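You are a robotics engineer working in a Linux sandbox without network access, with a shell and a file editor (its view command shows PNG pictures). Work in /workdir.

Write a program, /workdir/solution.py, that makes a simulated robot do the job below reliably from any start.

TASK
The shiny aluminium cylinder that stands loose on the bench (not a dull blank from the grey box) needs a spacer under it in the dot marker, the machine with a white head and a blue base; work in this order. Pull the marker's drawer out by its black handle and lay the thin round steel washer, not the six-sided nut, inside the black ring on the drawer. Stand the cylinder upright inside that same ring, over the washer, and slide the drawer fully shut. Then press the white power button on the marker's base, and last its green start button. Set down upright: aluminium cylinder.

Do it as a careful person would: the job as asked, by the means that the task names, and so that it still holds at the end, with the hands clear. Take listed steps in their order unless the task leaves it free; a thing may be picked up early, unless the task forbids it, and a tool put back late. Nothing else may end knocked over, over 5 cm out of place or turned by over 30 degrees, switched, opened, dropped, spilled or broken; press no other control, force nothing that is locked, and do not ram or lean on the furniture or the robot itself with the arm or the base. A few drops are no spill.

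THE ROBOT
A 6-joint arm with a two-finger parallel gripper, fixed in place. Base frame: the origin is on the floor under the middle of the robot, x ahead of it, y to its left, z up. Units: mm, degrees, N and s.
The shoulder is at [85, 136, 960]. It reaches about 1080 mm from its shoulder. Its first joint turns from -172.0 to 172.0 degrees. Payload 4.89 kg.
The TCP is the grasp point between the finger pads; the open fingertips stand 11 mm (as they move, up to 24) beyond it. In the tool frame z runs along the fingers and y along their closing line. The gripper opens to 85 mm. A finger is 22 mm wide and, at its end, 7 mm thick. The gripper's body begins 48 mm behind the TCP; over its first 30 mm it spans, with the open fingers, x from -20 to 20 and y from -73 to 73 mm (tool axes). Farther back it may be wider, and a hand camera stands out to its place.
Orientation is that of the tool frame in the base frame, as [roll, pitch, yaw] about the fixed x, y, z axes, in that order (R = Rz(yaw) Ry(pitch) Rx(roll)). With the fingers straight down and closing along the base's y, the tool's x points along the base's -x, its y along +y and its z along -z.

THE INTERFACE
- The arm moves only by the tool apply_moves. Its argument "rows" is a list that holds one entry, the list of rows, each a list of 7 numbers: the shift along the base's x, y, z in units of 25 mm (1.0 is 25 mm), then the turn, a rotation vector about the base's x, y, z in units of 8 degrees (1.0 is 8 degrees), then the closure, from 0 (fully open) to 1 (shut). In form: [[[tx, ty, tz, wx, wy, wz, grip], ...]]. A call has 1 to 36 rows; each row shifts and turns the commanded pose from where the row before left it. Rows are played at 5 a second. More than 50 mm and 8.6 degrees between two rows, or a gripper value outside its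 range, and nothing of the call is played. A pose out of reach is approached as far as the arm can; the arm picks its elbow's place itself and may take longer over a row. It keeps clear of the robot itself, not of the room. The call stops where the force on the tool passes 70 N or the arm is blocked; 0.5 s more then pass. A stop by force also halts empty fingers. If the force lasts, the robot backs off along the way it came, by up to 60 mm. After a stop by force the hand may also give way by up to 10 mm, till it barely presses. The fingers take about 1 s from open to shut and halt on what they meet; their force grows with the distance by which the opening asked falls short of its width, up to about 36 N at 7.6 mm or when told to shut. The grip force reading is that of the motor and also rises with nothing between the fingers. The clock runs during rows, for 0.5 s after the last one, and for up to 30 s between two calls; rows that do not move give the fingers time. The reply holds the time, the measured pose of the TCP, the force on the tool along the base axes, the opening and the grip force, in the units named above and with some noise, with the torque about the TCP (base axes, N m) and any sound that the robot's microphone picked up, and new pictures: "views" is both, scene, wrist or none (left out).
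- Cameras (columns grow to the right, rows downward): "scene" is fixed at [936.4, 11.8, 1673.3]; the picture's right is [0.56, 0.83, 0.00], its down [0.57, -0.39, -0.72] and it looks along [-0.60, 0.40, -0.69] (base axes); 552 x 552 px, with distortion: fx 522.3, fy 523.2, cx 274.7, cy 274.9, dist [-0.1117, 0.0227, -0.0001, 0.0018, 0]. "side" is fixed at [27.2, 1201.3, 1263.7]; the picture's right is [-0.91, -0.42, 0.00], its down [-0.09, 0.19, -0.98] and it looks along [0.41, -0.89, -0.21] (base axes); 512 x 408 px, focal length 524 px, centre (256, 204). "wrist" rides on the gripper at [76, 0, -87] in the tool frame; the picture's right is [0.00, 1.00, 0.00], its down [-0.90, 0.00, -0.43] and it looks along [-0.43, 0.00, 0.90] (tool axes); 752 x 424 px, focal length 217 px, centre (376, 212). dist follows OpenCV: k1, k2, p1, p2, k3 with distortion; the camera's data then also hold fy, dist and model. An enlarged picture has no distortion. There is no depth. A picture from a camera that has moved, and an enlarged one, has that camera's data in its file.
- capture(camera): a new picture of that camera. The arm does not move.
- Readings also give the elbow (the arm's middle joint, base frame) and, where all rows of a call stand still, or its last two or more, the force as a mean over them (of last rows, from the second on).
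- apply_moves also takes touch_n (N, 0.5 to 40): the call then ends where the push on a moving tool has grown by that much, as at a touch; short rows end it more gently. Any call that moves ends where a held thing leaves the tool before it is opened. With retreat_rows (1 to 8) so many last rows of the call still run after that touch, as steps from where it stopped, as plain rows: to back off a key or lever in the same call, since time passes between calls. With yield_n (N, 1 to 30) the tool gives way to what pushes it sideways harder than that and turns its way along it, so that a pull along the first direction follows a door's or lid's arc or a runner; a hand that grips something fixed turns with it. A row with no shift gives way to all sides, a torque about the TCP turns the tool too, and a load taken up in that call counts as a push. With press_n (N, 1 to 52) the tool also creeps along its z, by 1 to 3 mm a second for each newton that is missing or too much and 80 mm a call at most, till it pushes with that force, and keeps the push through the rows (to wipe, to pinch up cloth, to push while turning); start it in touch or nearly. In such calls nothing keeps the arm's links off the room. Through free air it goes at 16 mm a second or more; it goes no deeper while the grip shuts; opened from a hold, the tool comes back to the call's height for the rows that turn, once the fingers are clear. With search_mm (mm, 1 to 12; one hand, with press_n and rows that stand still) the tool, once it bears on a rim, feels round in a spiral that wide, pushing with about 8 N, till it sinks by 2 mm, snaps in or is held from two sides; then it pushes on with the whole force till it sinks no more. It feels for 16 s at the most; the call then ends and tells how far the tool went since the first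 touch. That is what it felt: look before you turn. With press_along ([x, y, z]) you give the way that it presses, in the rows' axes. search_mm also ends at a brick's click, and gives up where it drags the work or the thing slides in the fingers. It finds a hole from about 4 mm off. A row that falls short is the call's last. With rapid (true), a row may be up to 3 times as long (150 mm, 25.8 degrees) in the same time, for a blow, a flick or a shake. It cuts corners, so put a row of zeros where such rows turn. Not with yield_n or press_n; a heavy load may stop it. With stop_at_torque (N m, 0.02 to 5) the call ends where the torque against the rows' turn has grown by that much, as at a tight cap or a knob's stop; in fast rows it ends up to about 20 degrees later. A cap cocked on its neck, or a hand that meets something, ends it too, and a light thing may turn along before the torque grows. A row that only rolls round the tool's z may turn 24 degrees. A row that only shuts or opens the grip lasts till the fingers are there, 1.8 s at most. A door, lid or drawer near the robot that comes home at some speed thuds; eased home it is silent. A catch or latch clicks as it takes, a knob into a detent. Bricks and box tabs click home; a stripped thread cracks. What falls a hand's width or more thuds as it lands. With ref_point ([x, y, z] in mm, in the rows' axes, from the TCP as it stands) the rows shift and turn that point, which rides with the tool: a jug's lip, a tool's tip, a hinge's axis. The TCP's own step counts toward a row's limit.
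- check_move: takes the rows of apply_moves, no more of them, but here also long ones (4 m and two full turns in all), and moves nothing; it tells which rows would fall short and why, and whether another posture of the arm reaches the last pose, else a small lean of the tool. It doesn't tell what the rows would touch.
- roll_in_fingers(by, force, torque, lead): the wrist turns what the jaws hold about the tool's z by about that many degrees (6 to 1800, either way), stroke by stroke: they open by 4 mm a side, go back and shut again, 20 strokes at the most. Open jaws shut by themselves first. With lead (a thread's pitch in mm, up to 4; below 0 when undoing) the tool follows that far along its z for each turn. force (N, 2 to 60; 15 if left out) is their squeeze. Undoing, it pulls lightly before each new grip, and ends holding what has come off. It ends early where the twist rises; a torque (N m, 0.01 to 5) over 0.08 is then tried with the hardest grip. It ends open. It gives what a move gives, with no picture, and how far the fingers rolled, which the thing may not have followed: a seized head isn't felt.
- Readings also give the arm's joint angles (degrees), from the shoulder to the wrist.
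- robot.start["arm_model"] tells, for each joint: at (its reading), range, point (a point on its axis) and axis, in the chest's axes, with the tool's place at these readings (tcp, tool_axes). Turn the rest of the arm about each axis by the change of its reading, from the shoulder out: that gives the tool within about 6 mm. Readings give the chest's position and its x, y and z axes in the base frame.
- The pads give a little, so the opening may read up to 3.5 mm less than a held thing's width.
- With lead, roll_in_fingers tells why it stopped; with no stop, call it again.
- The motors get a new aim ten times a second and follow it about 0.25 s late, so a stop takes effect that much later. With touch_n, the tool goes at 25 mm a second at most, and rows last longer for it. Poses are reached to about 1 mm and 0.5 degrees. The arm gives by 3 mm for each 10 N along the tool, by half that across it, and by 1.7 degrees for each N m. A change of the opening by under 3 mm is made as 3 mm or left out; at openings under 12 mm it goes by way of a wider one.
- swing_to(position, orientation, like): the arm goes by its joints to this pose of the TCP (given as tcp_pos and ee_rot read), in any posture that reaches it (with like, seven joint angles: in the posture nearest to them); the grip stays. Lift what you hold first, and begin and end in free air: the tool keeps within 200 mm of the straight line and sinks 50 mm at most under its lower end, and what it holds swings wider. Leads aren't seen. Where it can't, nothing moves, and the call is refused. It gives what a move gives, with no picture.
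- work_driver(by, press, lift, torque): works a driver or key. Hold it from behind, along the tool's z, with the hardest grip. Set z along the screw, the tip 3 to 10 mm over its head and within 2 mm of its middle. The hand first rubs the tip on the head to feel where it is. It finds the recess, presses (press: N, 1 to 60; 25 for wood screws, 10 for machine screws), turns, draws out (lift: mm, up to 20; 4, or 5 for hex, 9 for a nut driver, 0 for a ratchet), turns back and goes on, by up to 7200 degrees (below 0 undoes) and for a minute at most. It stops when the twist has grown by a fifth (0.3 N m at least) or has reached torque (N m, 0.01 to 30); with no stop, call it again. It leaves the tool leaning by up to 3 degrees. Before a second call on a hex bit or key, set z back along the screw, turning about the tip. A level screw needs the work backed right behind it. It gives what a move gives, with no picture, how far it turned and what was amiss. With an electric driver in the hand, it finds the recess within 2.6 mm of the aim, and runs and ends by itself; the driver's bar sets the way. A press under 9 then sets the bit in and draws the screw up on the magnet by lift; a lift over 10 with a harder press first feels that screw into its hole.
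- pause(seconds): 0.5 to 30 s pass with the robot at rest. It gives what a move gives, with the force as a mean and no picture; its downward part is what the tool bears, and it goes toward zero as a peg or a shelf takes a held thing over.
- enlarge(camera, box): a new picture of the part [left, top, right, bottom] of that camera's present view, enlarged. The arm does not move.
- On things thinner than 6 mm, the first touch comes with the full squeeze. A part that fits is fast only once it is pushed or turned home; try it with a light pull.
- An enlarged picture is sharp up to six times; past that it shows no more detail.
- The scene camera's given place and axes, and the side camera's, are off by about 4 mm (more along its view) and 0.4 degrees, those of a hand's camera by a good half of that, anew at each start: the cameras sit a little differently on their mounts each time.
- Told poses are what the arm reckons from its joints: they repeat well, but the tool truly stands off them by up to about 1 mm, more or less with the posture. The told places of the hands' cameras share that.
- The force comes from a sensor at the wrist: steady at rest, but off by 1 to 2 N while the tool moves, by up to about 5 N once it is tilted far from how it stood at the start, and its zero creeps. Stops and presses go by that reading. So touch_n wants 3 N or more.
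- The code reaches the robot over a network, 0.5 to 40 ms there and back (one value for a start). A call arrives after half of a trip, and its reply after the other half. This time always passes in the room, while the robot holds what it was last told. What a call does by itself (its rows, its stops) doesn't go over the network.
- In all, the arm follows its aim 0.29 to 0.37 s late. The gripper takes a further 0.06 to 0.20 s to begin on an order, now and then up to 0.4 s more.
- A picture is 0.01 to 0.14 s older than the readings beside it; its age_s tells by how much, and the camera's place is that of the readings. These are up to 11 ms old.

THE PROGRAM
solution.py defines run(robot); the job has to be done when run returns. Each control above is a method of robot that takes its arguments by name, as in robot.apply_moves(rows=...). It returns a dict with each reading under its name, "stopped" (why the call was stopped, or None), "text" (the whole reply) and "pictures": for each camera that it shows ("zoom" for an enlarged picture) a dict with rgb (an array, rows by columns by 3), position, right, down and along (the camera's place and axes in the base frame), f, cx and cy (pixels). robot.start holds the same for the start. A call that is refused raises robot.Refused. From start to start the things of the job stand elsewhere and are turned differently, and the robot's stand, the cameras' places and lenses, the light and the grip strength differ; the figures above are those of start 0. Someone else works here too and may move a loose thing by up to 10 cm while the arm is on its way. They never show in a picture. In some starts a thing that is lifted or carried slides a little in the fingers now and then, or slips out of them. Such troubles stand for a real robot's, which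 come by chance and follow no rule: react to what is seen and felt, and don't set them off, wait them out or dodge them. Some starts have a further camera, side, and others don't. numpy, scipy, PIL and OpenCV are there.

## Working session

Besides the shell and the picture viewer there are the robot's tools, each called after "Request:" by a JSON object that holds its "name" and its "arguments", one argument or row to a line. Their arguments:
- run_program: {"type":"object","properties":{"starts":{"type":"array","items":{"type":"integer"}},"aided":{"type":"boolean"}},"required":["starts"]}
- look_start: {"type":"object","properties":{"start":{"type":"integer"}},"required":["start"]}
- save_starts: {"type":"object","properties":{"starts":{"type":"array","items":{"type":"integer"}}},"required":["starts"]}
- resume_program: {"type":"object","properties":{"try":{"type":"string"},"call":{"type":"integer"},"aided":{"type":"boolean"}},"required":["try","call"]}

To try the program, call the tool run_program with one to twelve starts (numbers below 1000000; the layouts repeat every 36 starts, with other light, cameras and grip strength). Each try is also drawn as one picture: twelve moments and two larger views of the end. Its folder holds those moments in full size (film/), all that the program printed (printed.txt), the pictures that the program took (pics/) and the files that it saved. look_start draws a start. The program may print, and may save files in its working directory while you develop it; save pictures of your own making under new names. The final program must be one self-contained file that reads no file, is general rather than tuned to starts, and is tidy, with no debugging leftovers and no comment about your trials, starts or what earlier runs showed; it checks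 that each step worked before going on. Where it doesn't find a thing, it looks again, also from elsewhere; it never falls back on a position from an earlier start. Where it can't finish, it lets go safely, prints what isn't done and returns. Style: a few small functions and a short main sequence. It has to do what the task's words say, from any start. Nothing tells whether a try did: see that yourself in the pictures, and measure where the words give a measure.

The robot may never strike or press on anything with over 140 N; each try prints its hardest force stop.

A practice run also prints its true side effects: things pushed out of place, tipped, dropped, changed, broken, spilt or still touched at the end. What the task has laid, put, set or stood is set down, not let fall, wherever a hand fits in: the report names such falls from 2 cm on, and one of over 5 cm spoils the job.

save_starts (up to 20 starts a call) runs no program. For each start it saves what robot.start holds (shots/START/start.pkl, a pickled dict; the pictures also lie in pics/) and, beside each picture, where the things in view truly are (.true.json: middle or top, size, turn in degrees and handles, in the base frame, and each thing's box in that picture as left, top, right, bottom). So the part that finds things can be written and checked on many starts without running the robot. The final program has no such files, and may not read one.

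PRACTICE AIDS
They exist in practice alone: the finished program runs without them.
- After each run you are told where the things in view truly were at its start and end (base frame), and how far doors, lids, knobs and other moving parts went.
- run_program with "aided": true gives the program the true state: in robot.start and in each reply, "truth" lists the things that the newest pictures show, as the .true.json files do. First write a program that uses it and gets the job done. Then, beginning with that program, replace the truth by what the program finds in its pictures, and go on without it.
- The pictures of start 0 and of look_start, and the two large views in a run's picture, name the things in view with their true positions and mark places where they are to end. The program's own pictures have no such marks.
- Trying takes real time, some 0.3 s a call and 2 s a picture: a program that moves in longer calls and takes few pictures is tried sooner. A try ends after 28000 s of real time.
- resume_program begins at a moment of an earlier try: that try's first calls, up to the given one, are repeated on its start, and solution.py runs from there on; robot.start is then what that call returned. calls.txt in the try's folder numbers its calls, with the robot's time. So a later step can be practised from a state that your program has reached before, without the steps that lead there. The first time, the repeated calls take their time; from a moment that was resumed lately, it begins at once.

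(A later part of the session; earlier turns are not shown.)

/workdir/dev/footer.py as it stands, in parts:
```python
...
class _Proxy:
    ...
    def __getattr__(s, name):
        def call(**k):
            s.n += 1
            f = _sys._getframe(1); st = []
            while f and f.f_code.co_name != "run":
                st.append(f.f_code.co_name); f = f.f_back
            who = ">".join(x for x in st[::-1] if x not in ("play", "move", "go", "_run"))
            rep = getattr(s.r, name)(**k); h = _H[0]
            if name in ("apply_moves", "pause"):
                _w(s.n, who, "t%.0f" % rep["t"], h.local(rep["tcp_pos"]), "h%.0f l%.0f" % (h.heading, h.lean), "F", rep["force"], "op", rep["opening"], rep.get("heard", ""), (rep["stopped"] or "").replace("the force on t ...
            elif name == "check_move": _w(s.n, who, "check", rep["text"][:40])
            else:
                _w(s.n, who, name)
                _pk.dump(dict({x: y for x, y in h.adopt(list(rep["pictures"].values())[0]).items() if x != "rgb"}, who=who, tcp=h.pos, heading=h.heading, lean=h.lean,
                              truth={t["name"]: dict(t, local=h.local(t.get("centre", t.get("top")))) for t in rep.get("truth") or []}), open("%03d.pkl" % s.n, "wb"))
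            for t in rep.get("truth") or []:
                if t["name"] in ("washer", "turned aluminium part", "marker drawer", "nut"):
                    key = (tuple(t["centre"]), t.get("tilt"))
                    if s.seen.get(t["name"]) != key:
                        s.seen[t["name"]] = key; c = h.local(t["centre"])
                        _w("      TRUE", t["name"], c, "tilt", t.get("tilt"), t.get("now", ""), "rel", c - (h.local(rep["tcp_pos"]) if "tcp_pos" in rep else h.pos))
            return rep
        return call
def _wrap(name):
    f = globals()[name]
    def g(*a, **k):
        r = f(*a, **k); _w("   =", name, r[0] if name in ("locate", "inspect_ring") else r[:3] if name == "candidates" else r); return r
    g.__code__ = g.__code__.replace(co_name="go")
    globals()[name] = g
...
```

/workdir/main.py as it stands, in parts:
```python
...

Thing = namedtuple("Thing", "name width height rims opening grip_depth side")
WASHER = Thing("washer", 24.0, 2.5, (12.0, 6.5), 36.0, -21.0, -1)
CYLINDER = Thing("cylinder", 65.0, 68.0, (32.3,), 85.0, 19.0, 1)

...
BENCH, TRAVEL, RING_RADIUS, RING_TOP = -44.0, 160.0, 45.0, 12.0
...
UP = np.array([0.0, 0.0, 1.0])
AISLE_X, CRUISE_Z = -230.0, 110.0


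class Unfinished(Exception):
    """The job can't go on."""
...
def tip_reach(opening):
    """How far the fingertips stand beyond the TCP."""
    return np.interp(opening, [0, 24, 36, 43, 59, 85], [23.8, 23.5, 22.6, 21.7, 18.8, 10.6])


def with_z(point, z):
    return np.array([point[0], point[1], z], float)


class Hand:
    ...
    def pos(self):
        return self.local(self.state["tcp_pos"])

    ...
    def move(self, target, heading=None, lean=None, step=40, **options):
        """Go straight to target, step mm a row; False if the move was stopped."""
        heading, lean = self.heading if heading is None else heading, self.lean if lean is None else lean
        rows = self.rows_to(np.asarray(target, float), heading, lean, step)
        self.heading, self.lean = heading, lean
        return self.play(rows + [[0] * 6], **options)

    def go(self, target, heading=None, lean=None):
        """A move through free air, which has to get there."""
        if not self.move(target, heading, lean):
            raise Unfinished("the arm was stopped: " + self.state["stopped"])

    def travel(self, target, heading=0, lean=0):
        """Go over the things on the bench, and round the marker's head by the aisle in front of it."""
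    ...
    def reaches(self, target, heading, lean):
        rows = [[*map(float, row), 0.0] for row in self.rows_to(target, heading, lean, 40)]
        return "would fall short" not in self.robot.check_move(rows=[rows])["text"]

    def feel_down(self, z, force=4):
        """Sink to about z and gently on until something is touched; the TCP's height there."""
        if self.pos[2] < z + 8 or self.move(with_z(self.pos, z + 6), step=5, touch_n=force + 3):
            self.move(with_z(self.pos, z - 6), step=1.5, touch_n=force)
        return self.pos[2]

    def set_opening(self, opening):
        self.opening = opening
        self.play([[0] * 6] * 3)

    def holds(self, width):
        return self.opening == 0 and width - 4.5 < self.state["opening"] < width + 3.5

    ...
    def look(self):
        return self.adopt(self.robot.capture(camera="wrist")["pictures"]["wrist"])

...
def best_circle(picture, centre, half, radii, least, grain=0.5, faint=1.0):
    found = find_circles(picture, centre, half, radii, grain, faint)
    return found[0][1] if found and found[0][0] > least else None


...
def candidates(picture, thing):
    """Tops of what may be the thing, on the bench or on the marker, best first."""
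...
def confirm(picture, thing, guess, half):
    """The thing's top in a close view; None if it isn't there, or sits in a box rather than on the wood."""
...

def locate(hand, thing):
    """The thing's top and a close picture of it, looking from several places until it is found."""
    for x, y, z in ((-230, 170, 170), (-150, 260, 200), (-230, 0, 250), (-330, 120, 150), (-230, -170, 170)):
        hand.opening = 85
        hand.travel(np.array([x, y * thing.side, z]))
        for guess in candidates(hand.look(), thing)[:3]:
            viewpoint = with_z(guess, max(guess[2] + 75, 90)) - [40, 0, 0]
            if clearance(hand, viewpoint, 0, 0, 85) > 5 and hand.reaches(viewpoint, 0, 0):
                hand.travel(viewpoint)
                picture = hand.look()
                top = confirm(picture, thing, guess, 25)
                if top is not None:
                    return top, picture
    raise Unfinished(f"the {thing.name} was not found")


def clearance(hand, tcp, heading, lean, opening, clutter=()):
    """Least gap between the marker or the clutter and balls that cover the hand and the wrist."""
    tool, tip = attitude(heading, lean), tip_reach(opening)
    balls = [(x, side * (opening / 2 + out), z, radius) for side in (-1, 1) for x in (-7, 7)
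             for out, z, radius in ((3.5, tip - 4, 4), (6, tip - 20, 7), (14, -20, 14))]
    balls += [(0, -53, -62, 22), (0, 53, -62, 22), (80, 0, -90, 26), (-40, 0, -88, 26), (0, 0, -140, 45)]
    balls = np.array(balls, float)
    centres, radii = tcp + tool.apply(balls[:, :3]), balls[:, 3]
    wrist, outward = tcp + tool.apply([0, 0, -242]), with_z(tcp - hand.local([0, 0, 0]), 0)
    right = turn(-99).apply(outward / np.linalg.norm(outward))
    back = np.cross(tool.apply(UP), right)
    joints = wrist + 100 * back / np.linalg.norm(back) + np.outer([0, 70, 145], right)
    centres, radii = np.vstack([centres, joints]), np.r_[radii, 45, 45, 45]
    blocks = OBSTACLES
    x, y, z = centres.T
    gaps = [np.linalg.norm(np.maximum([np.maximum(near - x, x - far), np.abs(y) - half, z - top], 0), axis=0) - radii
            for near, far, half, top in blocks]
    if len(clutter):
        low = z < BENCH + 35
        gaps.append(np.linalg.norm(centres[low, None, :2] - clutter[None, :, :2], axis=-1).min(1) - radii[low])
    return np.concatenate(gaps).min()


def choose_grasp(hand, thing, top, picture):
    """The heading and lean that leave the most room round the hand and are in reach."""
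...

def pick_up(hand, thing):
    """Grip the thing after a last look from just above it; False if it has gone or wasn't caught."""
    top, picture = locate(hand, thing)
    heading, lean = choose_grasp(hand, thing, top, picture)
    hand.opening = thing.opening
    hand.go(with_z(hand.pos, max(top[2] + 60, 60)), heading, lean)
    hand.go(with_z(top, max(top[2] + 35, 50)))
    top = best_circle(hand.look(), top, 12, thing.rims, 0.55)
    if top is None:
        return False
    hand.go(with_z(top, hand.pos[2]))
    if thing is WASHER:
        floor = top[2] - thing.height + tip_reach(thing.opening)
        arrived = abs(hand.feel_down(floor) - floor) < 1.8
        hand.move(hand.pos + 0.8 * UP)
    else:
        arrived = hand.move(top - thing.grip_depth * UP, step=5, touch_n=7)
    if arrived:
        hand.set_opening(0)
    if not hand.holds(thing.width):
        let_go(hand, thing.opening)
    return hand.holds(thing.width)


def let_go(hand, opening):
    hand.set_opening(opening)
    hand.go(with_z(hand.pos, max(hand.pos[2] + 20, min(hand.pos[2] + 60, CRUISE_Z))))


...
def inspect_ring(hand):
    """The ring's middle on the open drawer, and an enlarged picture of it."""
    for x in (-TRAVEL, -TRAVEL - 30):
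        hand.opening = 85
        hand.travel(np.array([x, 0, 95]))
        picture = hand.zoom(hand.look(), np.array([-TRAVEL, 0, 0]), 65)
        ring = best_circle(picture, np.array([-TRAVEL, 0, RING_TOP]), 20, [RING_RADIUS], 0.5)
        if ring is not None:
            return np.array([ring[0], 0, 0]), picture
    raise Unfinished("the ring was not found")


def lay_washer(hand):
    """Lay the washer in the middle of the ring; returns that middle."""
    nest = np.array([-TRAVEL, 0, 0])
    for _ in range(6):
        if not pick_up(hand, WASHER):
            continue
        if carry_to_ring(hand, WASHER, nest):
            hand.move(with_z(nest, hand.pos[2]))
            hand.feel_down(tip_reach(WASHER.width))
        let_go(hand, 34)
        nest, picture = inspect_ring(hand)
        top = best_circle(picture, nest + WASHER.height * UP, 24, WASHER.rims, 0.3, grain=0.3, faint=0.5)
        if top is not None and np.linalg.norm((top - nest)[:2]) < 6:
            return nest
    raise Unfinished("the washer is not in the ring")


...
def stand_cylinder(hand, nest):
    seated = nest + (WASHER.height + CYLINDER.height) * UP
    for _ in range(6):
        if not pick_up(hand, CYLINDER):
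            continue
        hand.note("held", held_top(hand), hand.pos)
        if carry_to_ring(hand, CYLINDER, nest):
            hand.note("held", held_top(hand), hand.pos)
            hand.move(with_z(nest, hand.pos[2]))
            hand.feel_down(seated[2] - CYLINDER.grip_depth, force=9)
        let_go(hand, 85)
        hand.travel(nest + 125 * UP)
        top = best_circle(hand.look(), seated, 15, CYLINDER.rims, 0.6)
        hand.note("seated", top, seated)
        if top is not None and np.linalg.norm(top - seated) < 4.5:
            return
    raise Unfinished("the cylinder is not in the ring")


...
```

Request:
{"name": "resume_program", "arguments": {
  "try": "005_start0",
  "call": 38,
  "aided": true
}}

```text
start 0: the program ran to its end; ended at 382 s after 226 calls; force stops 0; side effects: none; picture: runs/006_start0/film.png
truly, at the start (base frame, mm): marker drawer middle [566.0, 594.0, 939.0], slid to 0.0 (shut 0.0, open 160.0); washer middle [593.0, 309.0, 901.0], turned 61.0 degrees; marker nest top [601.0, 629.0, 944.0], turned 45.0 degrees; turned aluminium part middle [243.0, 621.0, 934.0], turned 131.0 degrees; marker power button middle [435.0, 619.0, 935.0], slid to -0.0 (shut 0.0, open 4.0); marker start button middle [591.0, 463.0, 935.0], slid to -0.0 (shut 0.0, open 4.0); bench scale tare button middle [735.0, 148.0, 919.0], slid to -0.0 (shut 0.0, open 2.0)
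truly, at the end (base frame, mm): marker drawer middle [453.0, 481.0, 939.0], slid to 160.0 (shut 0.0, open 160.0); washer middle [593.0, 306.0, 901.0], turned 60.0 degrees; marker nest top [488.0, 516.0, 944.0], turned 45.0 degrees; turned aluminium part middle [243.0, 621.0, 934.0], turned 131.0 degrees; marker power button middle [435.0, 619.0, 935.0], slid to -0.0 (shut 0.0, open 4.0); marker start button middle [591.0, 463.0, 935.0], slid to -0.0 (shut 0.0, open 4.0); nut middle [628.0, 345.0, 904.0], turned 45.0 degrees; bench scale middle [757.0, 247.0, 909.0], turned -45.0 degrees; bench scale tare button middle [735.0, 148.0, 919.0], slid to -0.0 (shut 0.0, open 2.0); marking stylus middle [601.0, 629.0, 1052.0], slid to -0.0 (shut 0.0, open 24.0); raw aluminium blank middle [926.0, 466.0, 938.0], turned 169.0 degrees; raw aluminium blank middle [993.0, 399.0, 938.0], turned 107.0 degrees; sponge middle [877.0, 0.0, 916.0]
truly, parts that move: marker drawer slides from 0 (shut) to 160 (open) mm: 0 at the start, 0 to 160 on the way, 160 at the end; marker power button slides from 0 (shut) to 4 (open) mm: -0 at the start, -0 to -0 on the way, -0 at the end; marker start button slides from 0 (shut) to 4 (open) mm: -0 at the start, -0 to -0 on the way, -0 at the end; bench scale tare button slides from 0 (shut) to 2 (open) mm: -0 at the start, -0 to -0 on the way, -0 at the end; marking stylus slides from 0 (shut) to 24 (open) mm: -0 at the start, -0 to -0 on the way, -0 at the end; left side bench drawer slides from 0 (shut) to 425 (open) mm: 0 at the start, 0 to 0 on the way, 0 at the end
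```

```bash
cd /workdir && cat runs/006_start0/log.txt
```

```text
a z 922.6 923.7 926.0 op 0.0 F [-0.1, 0.8, 2.6] gf 28.6 stopped in row 3: the held thing left the tool; th | lifted op 0.0 rel [  8.5  -9.2 -36.7]
a z 922.6 923.7 924.0 op 23.8 F [0.0, 0.2, 1.5] gf 35.3  | lifted op 23.8 rel [ -0.1   1.4 -22.4]
a z 922.5 923.8 924.1 op 23.8 F [0.3, 1.1, 1.9] gf 36.0  | lifted op 0.0 rel [  0.9  -2.8 -34.3]
a z 922.8 923.7 923.7 op 23.0 F [-0.8, 0.4, 1.6] gf 35.7  | lifted op 23.0 rel [ -0.3  -0.2 -22.4]
a z 922.6 923.7 926.0 op 0.0 F [-0.4, 0.6, 1.7] gf 25.8 stopped in row 3: the held thing left the tool; th | lifted op 0.0 rel [  2.4  -3.  -36.5]
b z 922.7 923.2 923.6 op 23.0 F [-0.5, 0.5, 1.4] gf 20.4  | lifted op 23.0 rel [ -0.8   0.  -22.3]
b z 922.5 923.5 923.6 op 23.0 F [-0.8, 0.9, 0.7] gf 21.1  | lifted op 23.0 rel [  0.    0.9 -21.8]
b z 922.7 923.6 923.7 op 23.0 F [-0.2, 0.5, 3.6] gf 16.8  | lifted op 23.0 rel [ -0.4   0.6 -21.9]
b z 922.5 923.5 923.7 op 23.0 F [0.5, 0.0, 0.2] gf 16.4  | lifted op 23.0 rel [ -0.3  -0.1 -22.4]
b z 922.4 923.4 923.6 op 23.0 F [-0.2, 0.0, 2.9] gf 17.2  | lifted op 23.0 rel [ -0.4   0.2 -22. ]
c z 922.4 922.4 923.6 op 23.0 F [0.2, 0.0, 3.7] gf 17.6  | lifted op 23.0 rel [ -0.7   1.  -22.4]
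c z 922.4 922.4 923.6 op 23.0 F [0.4, 0.8, 2.2] gf 16.9  | lifted op 23.0 rel [  0.   -0.3 -22.6]
c z 922.5 922.5 923.5 op 23.0 F [-0.5, 1.0, 3.2] gf 20.0  | lifted op 23.0 rel [ -1.4   0.  -22.5]
c z 922.4 922.4 923.8 op 23.0 F [-0.8, 0.9, 3.3] gf 20.6  | lifted op 23.0 rel [ -0.1   0.3 -22.5]
c z 922.6 922.6 923.7 op 23.0 F [0.0, 0.5, 3.3] gf 18.0  | lifted op 23.0 rel [  0.    0.1 -22.4]
d z 922.4 922.4 923.6 op 23.0 F [0.0, 0.4, 3.5] gf 35.6  | lifted op 23.0 rel [  0.3   0.3 -22.6]
d z 922.6 922.6 923.6 op 23.0 F [-0.8, 1.0, 2.4] gf 35.9  | lifted op 23.0 rel [  0.4   0.9 -22.2]
d z 922.5 922.5 923.6 op 23.0 F [-0.7, -0.2, 4.4] gf 35.7  | lifted op 23.0 rel [ -0.9   0.  -22.6]
d z 922.6 922.6 923.5 op 23.0 F [-1.4, 1.1, 4.1] gf 36.2  | lifted op 23.0 rel [ -0.7   0.1 -22.6]
d z 922.4 922.4 923.5 op 23.0 F [-0.4, 0.1, 3.5] gf 35.6  | lifted op 23.0 rel [ -0.3   0.4 -22.9]
e z 922.6 922.6 923.5 op 23.0 F [-0.6, 1.0, 3.4] gf 20.6  | lifted op 23.0 rel [ -0.6   0.9 -22.3]
e z 922.4 922.4 923.7 op 23.0 F [-0.6, -0.2, 3.7] gf 16.9  | lifted op 23.0 rel [  0.2   0.4 -22. ]
e z 922.5 922.5 923.6 op 23.0 F [-0.5, -1.1, 1.6] gf 17.4  | lifted op 23.0 rel [ -1.1  -0.1 -21.7]
e z 922.4 922.4 923.5 op 23.0 F [-0.2, 0.1, 3.1] gf 20.9  | lifted op 23.0 rel [  0.6   1.4 -22.6]
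e z 922.4 922.4 923.5 op 23.0 F [-0.8, 0.6, 3.4] gf 20.7  | lifted op 23.0 rel [ -0.9  -0.4 -22. ]
f z 922.7 922.7 923.7 op 23.0 F [-0.6, 0.4, 4.1] gf 20.8  | lifted op 23.0 rel [ -0.8   0.1 -22. ]
f z 922.6 922.6 923.5 op 23.0 F [-0.3, 0.5, 3.2] gf 20.8  | lifted op 23.0 rel [  0.1  -0.1 -22.7]
f z 922.5 922.5 923.6 op 23.0 F [-0.8, 0.7, 3.4] gf 20.9  | lifted op 23.0 rel [ -1.   -0.1 -22.2]
f z 922.3 922.3 923.7 op 23.0 F [-1.2, 0.0, 3.0] gf 21.3  | lifted op 23.0 rel [ -0.7  -0.2 -22. ]
f z 922.7 922.7 923.5 op 23.0 F [-0.2, -0.2, 3.1] gf 21.0  | lifted op 23.0 rel [ -0.2   0.2 -22. ]
```

```bash
cd /workdir && cp main.py dev/main_v1.py && python - <<'EOF'
s = open("main.py").read()
def rep(a, b):
    global s
    assert s.count(a) == 1, (s.count(a), a)
    s = s.replace(a, b)
rep('''Thing = namedtuple("Thing", "name width height rims opening grip_depth side")
WASHER = Thing("washer", 24.0, 2.5, (12.0, 6.5), 36.0, -21.0, -1)
CYLINDER = Thing("cylinder", 65.0, 68.0, (32.3,), 85.0, 19.0, 1)''',
'''Thing = namedtuple("Thing", "name width height rims opening squeeze grip_depth side")
WASHER = Thing("washer", 24.0, 2.5, (12.0, 6.5), 36.0, 18.0, -21.0, -1)
CYLINDER = Thing("cylinder", 65.0, 68.0, (32.3,), 85.0, 50.0, 19.0, 1)''')
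rep('''        return self.opening == 0 and width - 4.5 < self.state["opening"] < width + 3.5''',
'''        return self.opening < width and abs(self.state["opening"] - width) < 3.6''')
a = s.index("def locate(hand, thing):"); b = s.index("def clearance(")
s = s[:a] + '''def sightings(hand, thing):
    """The thing's top and a close picture of it, each time it is seen from one of several lookouts."""
    for x, y, z in 2 * LOOKOUTS:
        hand.opening = 85
        hand.travel(np.array([x, y * thing.side, z]))
        for guess in candidates(hand.look(), thing)[:2]:
            for back in (40, 80, 120):
                viewpoint = with_z(guess, max(guess[2] + 75, 90)) - [back, 0, 0]
                if clearance(hand, viewpoint, 0, 0, 85) > 5 and hand.reaches(viewpoint, 0, 0):
                    hand.travel(viewpoint)
                    picture = hand.look()
                    top = confirm(picture, thing, guess, 25)
                    if top is not None:
                        yield top, picture
                    break


''' + s[b:]
a = s.index("def pick_up(hand, thing):"); b = s.index("def let_go(")
s = s[:a] + '''def grasp(hand, thing, top, picture):
    """Grip the thing after a last look from just above it; False if it has moved or wasn't caught."""
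    heading, lean = choose_grasp(hand, thing, top, picture)
    hand.opening = thing.opening
    hand.go(with_z(hand.pos, max(top[2] + 60, 60)), heading, lean)
    hand.go(with_z(top, max(top[2] + 35, 50)))
    top = best_circle(hand.look(), top, 4, thing.rims, 0.55)
    if top is None:
        return False
    hand.go(with_z(top, hand.pos[2]))
    if thing is WASHER:
        floor = top[2] - thing.height + tip_reach(thing.opening)
        arrived = abs(hand.feel_down(floor) - floor) < 1.8
    else:
        arrived = hand.move(top - thing.grip_depth * UP, step=5, touch_n=7)
    if arrived:
        hand.set_opening(thing.squeeze)
    if not hand.holds(thing.width):
        let_go(hand, thing.opening)
    return hand.holds(thing.width)


def pick_up(hand, thing):
    if not any(grasp(hand, thing, *sighting) for sighting in sightings(hand, thing)):
        raise Unfinished(f"the {thing.name} could not be found and picked up")


''' + s[b:]
rep('''        if not pick_up(hand, WASHER):
            continue
''', '''        pick_up(hand, WASHER)
''')
rep('''        if not pick_up(hand, CYLINDER):
            continue
''', '''        pick_up(hand, CYLINDER)
''')
rep('''AISLE_X, CRUISE_Z = -230.0, 110.0
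''', '''AISLE_X, CRUISE_Z = -230.0, 110.0
LOOKOUTS = [(-230, 170, 170), (-150, 260, 200), (-230, 0, 250), (-330, 120, 150), (-230, -170, 170)]
''')
rep("return np.array([ring[0], 0, 0]), picture", "return np.array([-TRAVEL, 0, 0]), picture")
open("main.py", "w").write(s)
f = open("dev/footer.py").read()
f = f.replace('''r[0] if name in ("locate", "inspect_ring") else r[:3] if name == "candidates" else r)''', '''r[0] if name in ("locate", "inspect_ring") else r[:3] if name == "candidates" else r, ("score %.2f" % _SC[0]) if name == "best_circle" else "")''')
f = f.replace("def _wrap(name):", '''_SC = [0]
_fc = find_circles
def find_circles(*a, **k):
    r = _fc(*a, **k); _SC[0] = r[0][0] if r else 0; return r
def _wrap(name):''')
f = f.replace('''if x not in ("play", "move", "go", "_run")''', '''if x not in ("play", "move", "go", "_run", "<genexpr>")''')
open("dev/footer.py", "w").write(f)
EOF
cat > dev/s.py <<'EOF'
"""summary of runs: python dev/s.py runs/007*"""
import sys, re
for d in sys.argv[1:]:
    L = open(d + "/log.txt").read().splitlines()
    calls = [l for l in L if re.match(r"\d+ ", l)]
    print("==", d, len(calls), "calls", open(d + "/printed.txt").read().strip()[:200], L[-1][:60])
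    last = {}; held = None; cur = ""
    for l in L:
        if re.match(r"\d+ ", l):
            cur = l
            if "stopped" in l and "touch" not in l or "thud" in l: print("   ", l[:200])
        m = re.match(r"\s+TRUE (washer|turned aluminium part|nut) \[(.*?)\] tilt (\S+) .*rel \[(.*?)\]", l)
        if m:
            n = m[1]; p = [float(v) for v in m[2].split()]; rel = [float(v) for v in m[4].split()]
            carrying = re.search("carry|feel_down|place|set_down", cur) and "grasp" not in cur
            if n in last:
                dp = max(abs(a - b) for a, b in zip(p, last[n][0])); dr = max(abs(a - b) for a, b in zip(rel, last[n][1]))
                if carrying and last[n][2] and dr > 2.5 or not carrying and dp > 4.5 and "slide_drawer" not in cur and int(cur.split()[0]) > 13 or m[3] not in ("0", "1", "2", "None"):
                    print("   ", cur.split(" h")[0][:90], "|", n[:6], p, "tilt", m[3], "rel", rel)
            last[n] = (p, rel, carrying)
    print("    end:", {n[:6]: v[0] for n, v in last.items() if n != "nut"})
EOF
cat main.py dev/footer.py > solution.py && python -c "import ast;ast.parse(open('solution.py').read())" && python dev/s.py runs/005*
```

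```text
== runs/005_start0 145 calls Done. cpu 2.7176616840000003 mount [ 0.3 -0.3  1.8  0.   0.1  0. ]
    42 lay_washer>pick_up>set_opening t69 [-230.9 -221.1  -18. ] h0 l0 F [0.7, 0.5, 2.2] op 0.0  stopped in row 3: the held thing left the tool; the commanded pose is now the measured one
    59 lay_washer>pick_up>set_opening t90 [-231.1 -213.8  -18.1] h0 l0 F [0.0, 0.7, 1.8] op 0.0  stopped in row 3: the held thing left the tool; the commanded pose is now the measured one
    59 lay_washer>pick_up>set_opening t90 [-231.1 -213.8  -18.1] | washer [-231.8, -223.4, -43.1] tilt 0 rel [-0.8, -9.5, -25.0]
    end: {'washer': [-0.9, -0.4, 0.9], 'turned': [2.6, 0.4, 36.9]}
== runs/005_start14 113 calls Done. cpu 1.7792496580000001 mount [-1.5  0.2  3.1 -0.2  0.  -0.1]
    42 lay_washer>pick_up>set_opening t68 [-194.1 -126.5  -20.1] | washer [-194.4, -126.4, -43.4] tilt 0 rel [-0.3, 0.1, -23.3]
    67 stand_cylinder>pick_up>set_opening t99 [-26.3 190.5   5. ] | turned [-25.5, 189.8, -10.4] tilt 0 rel [0.8, -0.8, -15.4]
    end: {'washer': [-0.7, -0.4, 0.6], 'turned': [2.8, 0.3, 36.6]}
== runs/005_start18 167 calls Done. cpu 3.9424981199999998 mount [ 0.  -0.6 -2.1 -0.1  0.   0. ]
    101 stand_cylinder>pick_up>locate>travel t127 [-71.2 243.1  99.3] | turned [-34.2, 239.6, -10.0] tilt 0 rel [37.0, -3.5, -109.2]
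    103 stand_cylinder>pick_up>choose_grasp>reaches check every row is in reach | turned [-44.1, 236.8, -10.0] tilt 0 rel [27.1, -6.3, -109.2]
    104 stand_cylinder>pick_up t128 [-72.  242.9  84. ] | turned [-93.6, 220.0, -10.0] tilt 0 rel [-21.6, -22.9, -94.0]
    end: {'washer': [0.4, -2.3, 1.0], 'turned': [0.4, -0.9, 37.0]}
== runs/005_start6 110 calls Done. cpu 1.8888192690000003 mount [ 1.4  1.9  0.1 -0.   0.   0.1]
    42 lay_washer>pick_up>set_opening t67 [-271.3 -257.2  -20.6] | washer [-271.7, -256.4, -44.6] tilt 0 rel [-0.4, 0.8, -24.0]
    66 stand_cylinder>pick_up>set_opening t98 [-255.2   96.     5.4] | turned [-256.0, 97.9, -11.6] tilt 0 rel [-0.8, 1.9, -17.0]
    end: {'washer': [-0.2, 1.1, -0.6], 'turned': [0.5, 0.4, 35.4]}
```

Request:
{"name": "run_program", "arguments": {
  "starts": [1,2,3,4,5,7,8,9,10,11],
  "aided": true
}}

```text
start 1: the program ran to its end; ended at 152 s after 122 calls; force stops 0; side effects: none; picture: runs/007_start1/film.png
truly, at the start (base frame, mm): marker drawer middle [601.0, 629.0, 939.0], slid to 0.0 (shut 0.0, open 160.0); washer middle [597.0, 280.0, 901.0], turned 25.0 degrees; marker nest top [636.0, 665.0, 944.0], turned 45.0 degrees; turned aluminium part middle [328.0, 621.0, 934.0], turned 140.0 degrees; marker power button middle [470.0, 654.0, 935.0], slid to -0.0 (shut 0.0, open 4.0); marker start button middle [626.0, 499.0, 935.0], slid to -0.0 (shut 0.0, open 4.0)
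truly, at the end (base frame, mm): marker drawer middle [488.0, 516.0, 939.0], slid to 160.0 (shut 0.0, open 160.0); washer middle [514.0, 563.0, 945.0], turned 154.0 degrees; marker nest top [523.0, 552.0, 944.0], turned 45.0 degrees; turned aluminium part middle [328.0, 621.0, 934.0], turned 140.0 degrees; marker power button middle [470.0, 654.0, 935.0], slid to -0.0 (shut 0.0, open 4.0); marker start button middle [626.0, 499.0, 935.0], slid to -0.0 (shut 0.0, open 4.0); marking stylus middle [636.0, 665.0, 1052.0], slid to -0.0 (shut 0.0, open 24.0); nut middle [738.0, 393.0, 904.0], turned 45.0 degrees
truly, parts that move: marker drawer slides from 0 (shut) to 160 (open) mm: 0 at the start, 0 to 160 on the way, 160 at the end; marker power button slides from 0 (shut) to 4 (open) mm: -0 at the start, -0 to -0 on the way, -0 at the end; marker start button slides from 0 (shut) to 4 (open) mm: -0 at the start, -0 to -0 on the way, -0 at the end; marking stylus slides from 0 (shut) to 24 (open) mm: -0 at the start, -0 to -0 on the way, -0 at the end; bench scale tare button slides from 0 (shut) to 2 (open) mm: -0 at the start, -0 to -0 on the way, -0 at the end; left side bench drawer slides from 0 (shut) to 425 (open) mm: 0 at the start, 0 to 0 on the way, 0 at the end
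Not done: the washer could not be found and picked up

start 2: the program ran to its end; ended at 162 s after 110 calls; force stops 0; side effects: none; picture: runs/007_start2/film.png
truly, at the start (base frame, mm): marker drawer middle [601.0, 629.0, 939.0], slid to 0.0 (shut 0.0, open 160.0); washer middle [619.0, 307.0, 901.0], turned 159.0 degrees; marker nest top [637.0, 665.0, 944.0], turned 45.0 degrees; turned aluminium part middle [277.0, 573.0, 934.0], turned -133.0 degrees; marker power button middle [470.0, 654.0, 935.0], slid to -0.0 (shut 0.0, open 4.0); marker start button middle [626.0, 498.0, 935.0], slid to -0.0 (shut 0.0, open 4.0)
truly, at the end (base frame, mm): marker drawer middle [601.0, 629.0, 939.0], slid to 0.0 (shut 0.0, open 160.0); washer middle [636.0, 663.0, 945.0], turned 158.0 degrees; marker nest top [637.0, 665.0, 944.0], turned 45.0 degrees; turned aluminium part middle [637.0, 665.0, 981.0], turned -133.0 degrees; marker power button middle [470.0, 654.0, 935.0], slid to -0.0 (shut 0.0, open 4.0); marker start button middle [626.0, 498.0, 935.0], slid to -0.0 (shut 0.0, open 4.0); nut middle [671.0, 388.0, 904.0], turned 45.0 degrees; left side bench drawer middle [688.0, 411.0, 777.0], slid to 0.0 (shut 0.0, open 425.0)
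truly, parts that move: marker drawer slides from 0 (shut) to 160 (open) mm: 0 at the start, 0 to 160 on the way, 0 at the end; marker power button slides from 0 (shut) to 4 (open) mm: -0 at the start, -0 to -0 on the way, -0 at the end; marker start button slides from 0 (shut) to 4 (open) mm: -0 at the start, -0 to -0 on the way, -0 at the end; left side bench drawer slides from 0 (shut) to 425 (open) mm: 0 at the start, 0 to 0 on the way, 0 at the end; bench scale tare button slides from 0 (shut) to 2 (open) mm: -0 at the start, -0 to -0 on the way, -0 at the end
Done.

start 3: the program ran to its end; ended at 170 s after 110 calls; force stops 0; side effects: none; picture: runs/007_start3/film.png
truly, at the start (base frame, mm): marker drawer middle [636.0, 594.0, 939.0], slid to 0.0 (shut 0.0, open 160.0); washer middle [645.0, 233.0, 901.0], turned 89.0 degrees; marker nest top [672.0, 629.0, 944.0], turned 45.0 degrees; turned aluminium part middle [411.0, 558.0, 934.0], turned 41.0 degrees; marker power button middle [506.0, 619.0, 935.0], slid to -0.0 (shut 0.0, open 4.0); marker start button middle [661.0, 463.0, 935.0], slid to -0.0 (shut 0.0, open 4.0)
truly, at the end (base frame, mm): marker drawer middle [636.0, 594.0, 939.0], slid to 0.0 (shut 0.0, open 160.0); washer middle [672.0, 629.0, 945.0], turned 89.0 degrees; marker nest top [672.0, 629.0, 944.0], turned 45.0 degrees; turned aluminium part middle [672.0, 630.0, 981.0], turned 41.0 degrees; marker power button middle [506.0, 619.0, 935.0], slid to -0.0 (shut 0.0, open 4.0); marker start button middle [661.0, 463.0, 935.0], slid to -0.0 (shut 0.0, open 4.0); nut middle [714.0, 418.0, 904.0], turned 45.0 degrees; left side bench drawer middle [723.0, 375.0, 777.0], slid to 0.0 (shut 0.0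, open 425.0)
truly, parts that move: marker drawer slides from 0 (shut) to 160 (open) mm: 0 at the start, 0 to 160 on the way, 0 at the end; marker power button slides from 0 (shut) to 4 (open) mm: -0 at the start, -0 to -0 on the way, -0 at the end; marker start button slides from 0 (shut) to 4 (open) mm: -0 at the start, -0 to -0 on the way, -0 at the end; left side bench drawer slides from 0 (shut) to 425 (open) mm: 0 at the start, 0 to 0 on the way, 0 at the end; bench scale tare button slides from 0 (shut) to 2 (open) mm: -0 at the start, -0 to -0 on the way, -0 at the end; marking stylus slides from 0 (shut) to 24 (open) mm: -0 at the start, -0 to 15.5 on the way, -0 at the end
Done.

start 4: the program ran to its end; ended at 173 s after 114 calls; force stops 0; side effects: none; picture: runs/007_start4/film.png
truly, at the start (base frame, mm): marker drawer middle [601.0, 558.0, 939.0], slid to 0.0 (shut 0.0, open 160.0); washer middle [578.0, 259.0, 901.0], turned 122.0 degrees; marker nest top [637.0, 594.0, 944.0], turned 45.0 degrees; turned aluminium part middle [286.0, 526.0, 934.0], turned 45.0 degrees; marker power button middle [470.0, 583.0, 935.0], slid to -0.0 (shut 0.0, open 4.0); marker start button middle [626.0, 428.0, 935.0], slid to -0.0 (shut 0.0, open 4.0)
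truly, at the end (base frame, mm): marker drawer middle [601.0, 558.0, 939.0], slid to 0.0 (shut 0.0, open 160.0); washer middle [637.0, 592.0, 945.0], turned 122.0 degrees; marker nest top [637.0, 594.0, 944.0], turned 45.0 degrees; turned aluminium part middle [638.0, 594.0, 981.0], turned 45.0 degrees; marker power button middle [470.0, 583.0, 935.0], slid to -0.0 (shut 0.0, open 4.0); marker start button middle [626.0, 428.0, 935.0], slid to -0.0 (shut 0.0, open 4.0); marking stylus middle [637.0, 594.0, 1052.0], slid to -0.0 (shut 0.0, open 24.0); nut middle [653.0, 300.0, 904.0], turned 45.0 degrees
truly, parts that move: marker drawer slides from 0 (shut) to 160 (open) mm: 0 at the start, 0 to 160 on the way, 0 at the end; marker power button slides from 0 (shut) to 4 (open) mm: -0 at the start, -0 to -0 on the way, -0 at the end; marker start button slides from 0 (shut) to 4 (open) mm: -0 at the start, -0 to -0 on the way, -0 at the end; marking stylus slides from 0 (shut) to 24 (open) mm: -0 at the start, -0 to 15.5 on the way, -0 at the end; bench scale tare button slides from 0 (shut) to 2 (open) mm: -0 at the start, -0 to -0 on the way, -0 at the end; left side bench drawer slides from 0 (shut) to 425 (open) mm: 0 at the start, 0 to 0 on the way, 0 at the end
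Done.

start 5: the program ran to its end; ended at 265 s after 193 calls; force stops 0; side effects: none; picture: runs/007_start5/film.png
truly, at the start (base frame, mm): marker drawer middle [530.0, 629.0, 939.0], slid to 0.0 (shut 0.0, open 160.0); washer middle [575.0, 365.0, 901.0], turned 169.0 degrees; marker nest top [566.0, 665.0, 944.0], turned 45.0 degrees; turned aluminium part middle [260.0, 624.0, 934.0], turned -140.0 degrees; marker power button middle [400.0, 654.0, 935.0], slid to -0.0 (shut 0.0, open 4.0); marker start button middle [555.0, 498.0, 935.0], slid to -0.0 (shut 0.0, open 4.0); bench scale tare button middle [699.0, 183.0, 919.0], slid to -0.0 (shut 0.0, open 2.0)
truly, at the end (base frame, mm): marker drawer middle [530.0, 629.0, 939.0], slid to 0.0 (shut 0.0, open 160.0); washer middle [564.0, 664.0, 945.0], turned 178.0 degrees; marker nest top [566.0, 665.0, 944.0], turned 45.0 degrees; turned aluminium part middle [566.0, 664.0, 981.0], turned -140.0 degrees; marker power button middle [400.0, 654.0, 935.0], slid to -0.0 (shut 0.0, open 4.0); marker start button middle [555.0, 498.0, 935.0], slid to -0.0 (shut 0.0, open 4.0); nut middle [701.0, 488.0, 904.0], turned 45.0 degrees; left side bench drawer middle [617.0, 411.0, 777.0], slid to 0.0 (shut 0.0, open 425.0)
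truly, parts that move: marker drawer slides from 0 (shut) to 160 (open) mm: 0 at the start, 0 to 160 on the way, 0 at the end; marker power button slides from 0 (shut) to 4 (open) mm: -0 at the start, -0 to -0 on the way, -0 at the end; marker start button slides from 0 (shut) to 4 (open) mm: -0 at the start, -0 to -0 on the way, -0 at the end; bench scale tare button slides from 0 (shut) to 2 (open) mm: -0 at the start, -0 to -0 on the way, -0 at the end; left side bench drawer slides from 0 (shut) to 425 (open) mm: 0 at the start, 0 to 0 on the way, 0 at the end; marking stylus slides from 0 (shut) to 24 (open) mm: -0 at the start, -0 to 15.5 on the way, -0 at the end
Done.

start 7: the program ran to its end; ended at 166 s after 109 calls; force stops 0; side effects: none; picture: runs/007_start7/film.png
truly, at the start (base frame, mm): marker drawer middle [601.0, 700.0, 939.0], slid to 0.0 (shut 0.0, open 160.0); washer middle [577.0, 462.0, 901.0], turned 66.0 degrees; marker nest top [636.0, 735.0, 944.0], turned 45.0 degrees; turned aluminium part middle [351.0, 602.0, 934.0], turned -132.0 degrees; marker power button middle [470.0, 725.0, 935.0], slid to -0.0 (shut 0.0, open 4.0); marker start button middle [626.0, 569.0, 935.0], slid to -0.0 (shut 0.0, open 4.0)
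truly, at the end (base frame, mm): marker drawer middle [601.0, 700.0, 939.0], slid to 0.0 (shut 0.0, open 160.0); washer middle [636.0, 734.0, 945.0], turned 65.0 degrees; marker nest top [636.0, 735.0, 944.0], turned 45.0 degrees; turned aluminium part middle [637.0, 736.0, 981.0], turned -72.0 degrees; marker power button middle [470.0, 725.0, 935.0], slid to -0.0 (shut 0.0, open 4.0); marker start button middle [626.0, 569.0, 935.0], slid to -0.0 (shut 0.0, open 4.0); marking stylus middle [636.0, 735.0, 1052.0], slid to -0.0 (shut 0.0, open 24.0); nut middle [687.0, 475.0, 904.0], turned 45.0 degrees
truly, parts that move: marker drawer slides from 0 (shut) to 160 (open) mm: 0 at the start, 0 to 160 on the way, 0 at the end; marker power button slides from 0 (shut) to 4 (open) mm: -0 at the start, -0 to -0 on the way, -0 at the end; marker start button slides from 0 (shut) to 4 (open) mm: -0 at the start, -0 to -0 on the way, -0 at the end; marking stylus slides from 0 (shut) to 24 (open) mm: -0 at the start, -0 to 15.5 on the way, -0 at the end; bench scale tare button slides from 0 (shut) to 2 (open) mm: -0 at the start, -0 to -0 on the way, -0 at the end; left side bench drawer slides from 0 (shut) to 425 (open) mm: 0 at the start, 0 to 0 on the way, 0 at the end
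Done.

start 8: the program ran to its end; ended at 276 s after 188 calls; force stops 0; side effects: none; picture: runs/007_start8/film.png
truly, at the start (base frame, mm): marker drawer middle [636.0, 664.0, 939.0], slid to 0.0 (shut 0.0, open 160.0); washer middle [508.0, 394.0, 901.0], turned -7.0 degrees; marker nest top [672.0, 700.0, 944.0], turned 45.0 degrees; turned aluminium part middle [364.0, 568.0, 934.0], turned 130.0 degrees; marker power button middle [506.0, 689.0, 935.0], slid to -0.0 (shut 0.0, open 4.0); marker start button middle [661.0, 534.0, 935.0], slid to -0.0 (shut 0.0, open 4.0)
truly, at the end (base frame, mm): marker drawer middle [636.0, 664.0, 939.0], slid to 0.0 (shut 0.0, open 160.0); washer middle [671.0, 699.0, 945.0], turned 87.0 degrees; marker nest top [672.0, 700.0, 944.0], turned 45.0 degrees; turned aluminium part middle [672.0, 699.0, 981.0], turned 130.0 degrees; marker power button middle [506.0, 689.0, 935.0], slid to -0.0 (shut 0.0, open 4.0); marker start button middle [661.0, 534.0, 935.0], slid to -0.0 (shut 0.0, open 4.0); marking stylus middle [672.0, 700.0, 1052.0], slid to -0.0 (shut 0.0, open 24.0); nut middle [718.0, 435.0, 904.0], turned 45.0 degrees
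truly, parts that move: marker drawer slides from 0 (shut) to 160 (open) mm: 0 at the start, 0 to 160 on the way, 0 at the end; marker power button slides from 0 (shut) to 4 (open) mm: -0 at the start, -0 to -0 on the way, -0 at the end; marker start button slides from 0 (shut) to 4 (open) mm: -0 at the start, -0 to -0 on the way, -0 at the end; marking stylus slides from 0 (shut) to 24 (open) mm: -0 at the start, -0 to 15.5 on the way, -0 at the end; bench scale tare button slides from 0 (shut) to 2 (open) mm: -0 at the start, -0 to -0 on the way, -0 at the end; left side bench drawer slides from 0 (shut) to 425 (open) mm: 0 at the start, 0 to 0 on the way, 0 at the end
Done.

start 9: the program ran to its end; ended at 203 s after 133 calls; force stops 0; side effects: none; picture: runs/007_start9/film.png
truly, at the start (base frame, mm): marker drawer middle [601.0, 629.0, 939.0], slid to 0.0 (shut 0.0, open 160.0); washer middle [590.0, 426.0, 901.0], turned -172.0 degrees; marker nest top [636.0, 665.0, 944.0], turned 45.0 degrees; turned aluminium part middle [397.0, 769.0, 934.0], turned 43.0 degrees; marker power button middle [470.0, 654.0, 935.0], slid to -0.0 (shut 0.0, open 4.0); marker start button middle [626.0, 499.0, 935.0], slid to -0.0 (shut 0.0, open 4.0)
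truly, at the end (base frame, mm): marker drawer middle [601.0, 629.0, 939.0], slid to 0.0 (shut 0.0, open 160.0); washer middle [637.0, 664.0, 945.0], turned 176.0 degrees; marker nest top [636.0, 665.0, 944.0], turned 45.0 degrees; turned aluminium part middle [637.0, 664.0, 981.0], turned 43.0 degrees; marker power button middle [470.0, 654.0, 935.0], slid to -0.0 (shut 0.0, open 4.0); marker start button middle [626.0, 499.0, 935.0], slid to -0.0 (shut 0.0, open 4.0); nut middle [759.0, 477.0, 904.0], turned 45.0 degrees; left side bench drawer middle [688.0, 411.0, 777.0], slid to 0.0 (shut 0.0, open 425.0)
truly, parts that move: marker drawer slides from 0 (shut) to 160 (open) mm: 0 at the start, 0 to 160 on the way, 0 at the end; marker power button slides from 0 (shut) to 4 (open) mm: -0 at the start, -0 to -0 on the way, -0 at the end; marker start button slides from 0 (shut) to 4 (open) mm: -0 at the start, -0 to -0 on the way, -0 at the end; left side bench drawer slides from 0 (shut) to 425 (open) mm: 0 at the start, 0 to 0 on the way, 0 at the end; bench scale tare button slides from 0 (shut) to 2 (open) mm: -0 at the start, -0 to -0 on the way, -0 at the end; marking stylus slides from 0 (shut) to 24 (open) mm: -0 at the start, -0 to 15.5 on the way, -0 at the end
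Done.

start 10: the program ran to its end; ended at 197 s after 132 calls; force stops 0; side effects: none; picture: runs/007_start10/film.png
truly, at the start (base frame, mm): marker drawer middle [601.0, 559.0, 939.0], slid to 0.0 (shut 0.0, open 160.0); washer middle [685.0, 282.0, 901.0], turned 58.0 degrees; marker nest top [636.0, 594.0, 944.0], turned 45.0 degrees; turned aluminium part middle [339.0, 647.0, 934.0], turned -139.0 degrees; marker power button middle [470.0, 583.0, 935.0], slid to -0.0 (shut 0.0, open 4.0); marker start button middle [626.0, 428.0, 935.0], slid to -0.0 (shut 0.0, open 4.0)
truly, at the end (base frame, mm): marker drawer middle [601.0, 559.0, 939.0], slid to 0.0 (shut 0.0, open 160.0); washer middle [637.0, 593.0, 945.0], turned 112.0 degrees; marker nest top [636.0, 594.0, 944.0], turned 45.0 degrees; turned aluminium part middle [635.0, 594.0, 981.0], turned -139.0 degrees; marker power button middle [470.0, 583.0, 935.0], slid to -0.0 (shut 0.0, open 4.0); marker start button middle [626.0, 428.0, 935.0], slid to -0.0 (shut 0.0, open 4.0); marking stylus middle [636.0, 594.0, 1052.0], slid to -0.0 (shut 0.0, open 24.0); nut middle [735.0, 381.0, 904.0], turned 45.0 degrees; left side bench drawer middle [688.0, 340.0, 777.0], slid to 0.0 (shut 0.0, open 425.0)
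truly, parts that move: marker drawer slides from 0 (shut) to 160 (open) mm: 0 at the start, 0 to 160 on the way, 0 at the end; marker power button slides from 0 (shut) to 4 (open) mm: -0 at the start, -0 to -0 on the way, -0 at the end; marker start button slides from 0 (shut) to 4 (open) mm: -0 at the start, -0 to -0 on the way, -0 at the end; marking stylus slides from 0 (shut) to 24 (open) mm: -0 at the start, -0 to 15.5 on the way, -0 at the end; left side bench drawer slides from 0 (shut) to 425 (open) mm: 0 at the start, 0 to 0 on the way, 0 at the end; bench scale tare button slides from 0 (shut) to 2 (open) mm: -0 at the start, -0 to -0 on the way, -0 at the end
Done.

start 11: the program ran to its end; ended at 170 s after 110 calls; force stops 0; side effects: none; picture: runs/007_start11/film.png
truly, at the start (base frame, mm): marker drawer middle [636.0, 594.0, 939.0], slid to 0.0 (shut 0.0, open 160.0); washer middle [668.0, 282.0, 901.0], turned 145.0 degrees; marker nest top [672.0, 629.0, 944.0], turned 45.0 degrees; turned aluminium part middle [338.0, 626.0, 934.0], turned -138.0 degrees; marker power button middle [506.0, 619.0, 935.0], slid to -0.0 (shut 0.0, open 4.0); marker start button middle [661.0, 463.0, 935.0], slid to -0.0 (shut 0.0, open 4.0)
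truly, at the end (base frame, mm): marker drawer middle [636.0, 594.0, 939.0], slid to 0.0 (shut 0.0, open 160.0); washer middle [672.0, 628.0, 945.0], turned 147.0 degrees; marker nest top [672.0, 629.0, 944.0], turned 45.0 degrees; turned aluminium part middle [672.0, 629.0, 981.0], turned -138.0 degrees; marker power button middle [506.0, 619.0, 935.0], slid to -0.0 (shut 0.0, open 4.0); marker start button middle [661.0, 463.0, 935.0], slid to -0.0 (shut 0.0, open 4.0); marking stylus middle [672.0, 629.0, 1052.0], slid to -0.0 (shut 0.0, open 24.0); nut middle [800.0, 446.0, 904.0], turned 45.0 degrees
truly, parts that move: marker drawer slides from 0 (shut) to 160 (open) mm: 0 at the start, 0 to 160 on the way, 0 at the end; marker power button slides from 0 (shut) to 4 (open) mm: -0 at the start, -0 to -0 on the way, -0 at the end; marker start button slides from 0 (shut) to 4 (open) mm: -0 at the start, -0 to -0 on the way, -0 at the end; marking stylus slides from 0 (shut) to 24 (open) mm: -0 at the start, -0 to 15.5 on the way, -0 at the end; bench scale tare button slides from 0 (shut) to 2 (open) mm: -0 at the start, -0 to -0 on the way, -0 at the end
Done.
```

```bash
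cd /workdir && python dev/s.py runs/007*
```

```text
== runs/007_start1 122 calls Not done: the washer could not be found and picked up cpu 4.038693931 mount [ 0.8  1.3 -2.1 -0.2  0.1 -0.1]
    47 lay_washer>feel_down t80 [-159.5   -0.4   32.7] h0 l0 F [0.1, -0.4, 0.2] op 14.8  stopped in row 4: the held thing left the tool; the commanded pose is now the measured one
    end: {'washer': [-157.3, 14.4, 1.8], 'turned': [-248.0, 185.8, -4.9]}
== runs/007_start10 132 calls Done. cpu 2.341130787 mount [-0.8 -0.5  3.6  0.1 -0.1  0. ]
    39 lay_washer>pick_up>grasp>feel_down t65 [-184.9 -256.1  -15.5] | washer [-128.3, -190.8, -42.5] tilt 0 rel [56.6, 65.3, -27.0]
    86 stand_cylinder>pick_up>grasp>set_opening t123 [-173.8  247.2    6.3] | turned [-174.1, 247.4, -9.5] tilt 0 rel [-0.4, 0.2, -15.8]
    end: {'washer': [0.2, 0.0, 1.5], 'turned': [-0.5, 2.1, 37.5]}
== runs/007_start11 110 calls Done. cpu 1.841179812 mount [-1.9  2.2  2.3  0.1  0.  -0. ]
    end: {'washer': [-0.8, 0.1, 0.6], 'turned': [-0.1, 0.8, 36.6]}
== runs/007_start2 110 calls Done. cpu 1.740795989 mount [-0.6 -0.3  0.6  0.   0.2 -0. ]
    65 stand_cylinder>pick_up>grasp>set_opening t92 [-319.6  188.7    5.8] | turned [-318.7, 188.7, -10.5] tilt 0 rel [0.9, 0.1, -16.2]
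    end: {'washer': [-0.8, 0.6, 0.5], 'turned': [1.3, 1.3, 36.5]}
== runs/007_start3 110 calls Done. cpu 1.828797131 mount [-1.6  0.2 -2.   0.2 -0.1  0. ]
    41 lay_washer>pick_up>grasp>set_opening t69 [-299.8 -260.5  -20.8] | washer [-301.3, -260.7, -44.2] tilt 0 rel [-1.4, -0.3, -23.5]
    end: {'washer': [-0.7, -1.3, -0.2], 'turned': [-0.0, -0.6, 35.8]}
== runs/007_start4 114 calls Done. cpu 1.8199132329999999 mount [-2.   0.5 -6.5 -0.1  0.  -0.1]
    45 lay_washer>pick_up>grasp>set_opening t70 [-277.4 -195.3  -20.6] | washer [-277.2, -195.3, -44.0] tilt 0 rel [0.2, -0.1, -23.4]
    end: {'washer': [-0.8, -0.8, 0.0], 'turned': [1.3, -0.1, 36.0]}
== runs/007_start5 193 calls Done. cpu 3.4744925560000004 mount [-2.   0.8 -0.5  0.1  0.  -0. ]
    43 lay_washer>carry_to_ring t71 [-207.2 -219.3    2. ] h0 l0 F [0.2, -0.1, -0.4] op 16.8  stopped in row 2: the held thing left the tool; the commanded pose is now the measured one
    43 lay_washer>carry_to_ring t71 [-207.2 -219.3    2. ] | washer [-205.6, -219.3, -42.8] tilt 0 rel [1.6, 0.1, -44.8]
    63 lay_washer>carry_to_ring t94 [-204.4 -220.1    0.3] h0 l0 F [-0.3, -0.1, -0.6] op 16.8  stopped in row 3: the held thing left the tool; the commanded pose is now the measured one
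    84 lay_washer>carry_to_ring t118 [-207.4 -220.7    2. ] h0 l0 F [0.1, 0.0, 0.1] op 16.8  stopped in row 2: the held thing left the tool; the commanded pose is now the measured one
    84 lay_washer>carry_to_ring t118 [-207.4 -220.7    2. ] | washer [-205.6, -213.6, -42.8] tilt 0 rel [1.8, 7.1, -44.7]
    104 lay_washer>carry_to_ring t141 [-205.6 -213.7    0.5] h0 l0 F [-0.3, 0.1, -0.5] op 16.8  stopped in row 3: the held thing left the tool; the commanded pose is now the measured one
    end: {'washer': [-1.5, 0.9, 1.3], 'turned': [-0.1, -0.5, 37.3]}
== runs/007_start7 109 calls Done. cpu 1.7429823469999999 mount [-0.6 -1.5 -3.2 -0.3 -0.   0. ]
    65 stand_cylinder>pick_up>grasp>set_opening t96 [-295.4  108.4    5.8] | turned [-295.3, 107.7, -10.9] tilt 0 rel [0.1, -0.7, -16.6]
    end: {'washer': [-1.0, -1.0, 0.1], 'turned': [1.1, -0.3, 36.1]}
== runs/007_start8 188 calls Done. cpu 3.447915834 mount [ 0.5 -0.6 -3.8  0.1  0.2 -0. ]
    39 lay_washer>pick_up>grasp>feel_down t66 [-331.  -102.6  -15.4] | washer [-266.1, -143.8, -43.2] tilt 0 rel [64.9, -41.3, -27.8]
    62 lay_washer>carry_to_ring t97 [-207.1  -91.7    1.2] h0 l0 F [-0.6, -0.6, -0.5] op 16.3  stopped in row 5: the held thing left the tool; the commanded pose is now the measured one
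    62 lay_washer>carry_to_ring t97 [-207.1  -91.7    1.2] | washer [-208.9, -80.8, -43.2] tilt 0 rel [-1.8, 11.0, -44.4]
    81 lay_washer>pick_up>grasp>set_opening t122 [-209.   -82.1  -17.7] h-90 l0 F [-0.9, -0.2, 2.1] op 16.3  stopped in row 3: the held thing left the tool; the commanded pose is now the measured one
    101 lay_washer>carry_to_ring t148 [-206.2  -82.5   -3.3] h-90 l0 F [0.2, -0.1, -0.3] op 6.7  stopped in row 2: the held thing left the tool; the commanded pose is now the measured one
    end: {'washer': [-0.5, 0.9, 0.8], 'turned': [0.2, 0.2, 36.8]}
== runs/007_start9 133 calls Done. cpu 2.2708937569999996 mount [ 0.2 -0.8 -2.  -0.  -0.   0. ]
    41 lay_washer>pick_up>grasp>set_opening t70 [-199.5 -137.5  -18. ] h15 l0 F [0.3, 0.2, 1.3] op 18.3  stopped in row 3: the held thing left the tool; the commanded pose is now the measured one
    41 lay_washer>pick_up>grasp>set_opening t70 [-199.5 -137.5  -18. ] | washer [-199.1, -141.6, -43.8] tilt 0 rel [0.4, -4.1, -25.8]
    87 stand_cylinder>pick_up>grasp>set_opening t126 [-95.8 243.    5. ] | turned [-96.3, 243.6, -10.8] tilt 0 rel [-0.4, 0.6, -15.7]
    end: {'washer': [-0.3, 0.8, 0.3], 'turned': [-0.3, 0.8, 36.3]}
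```

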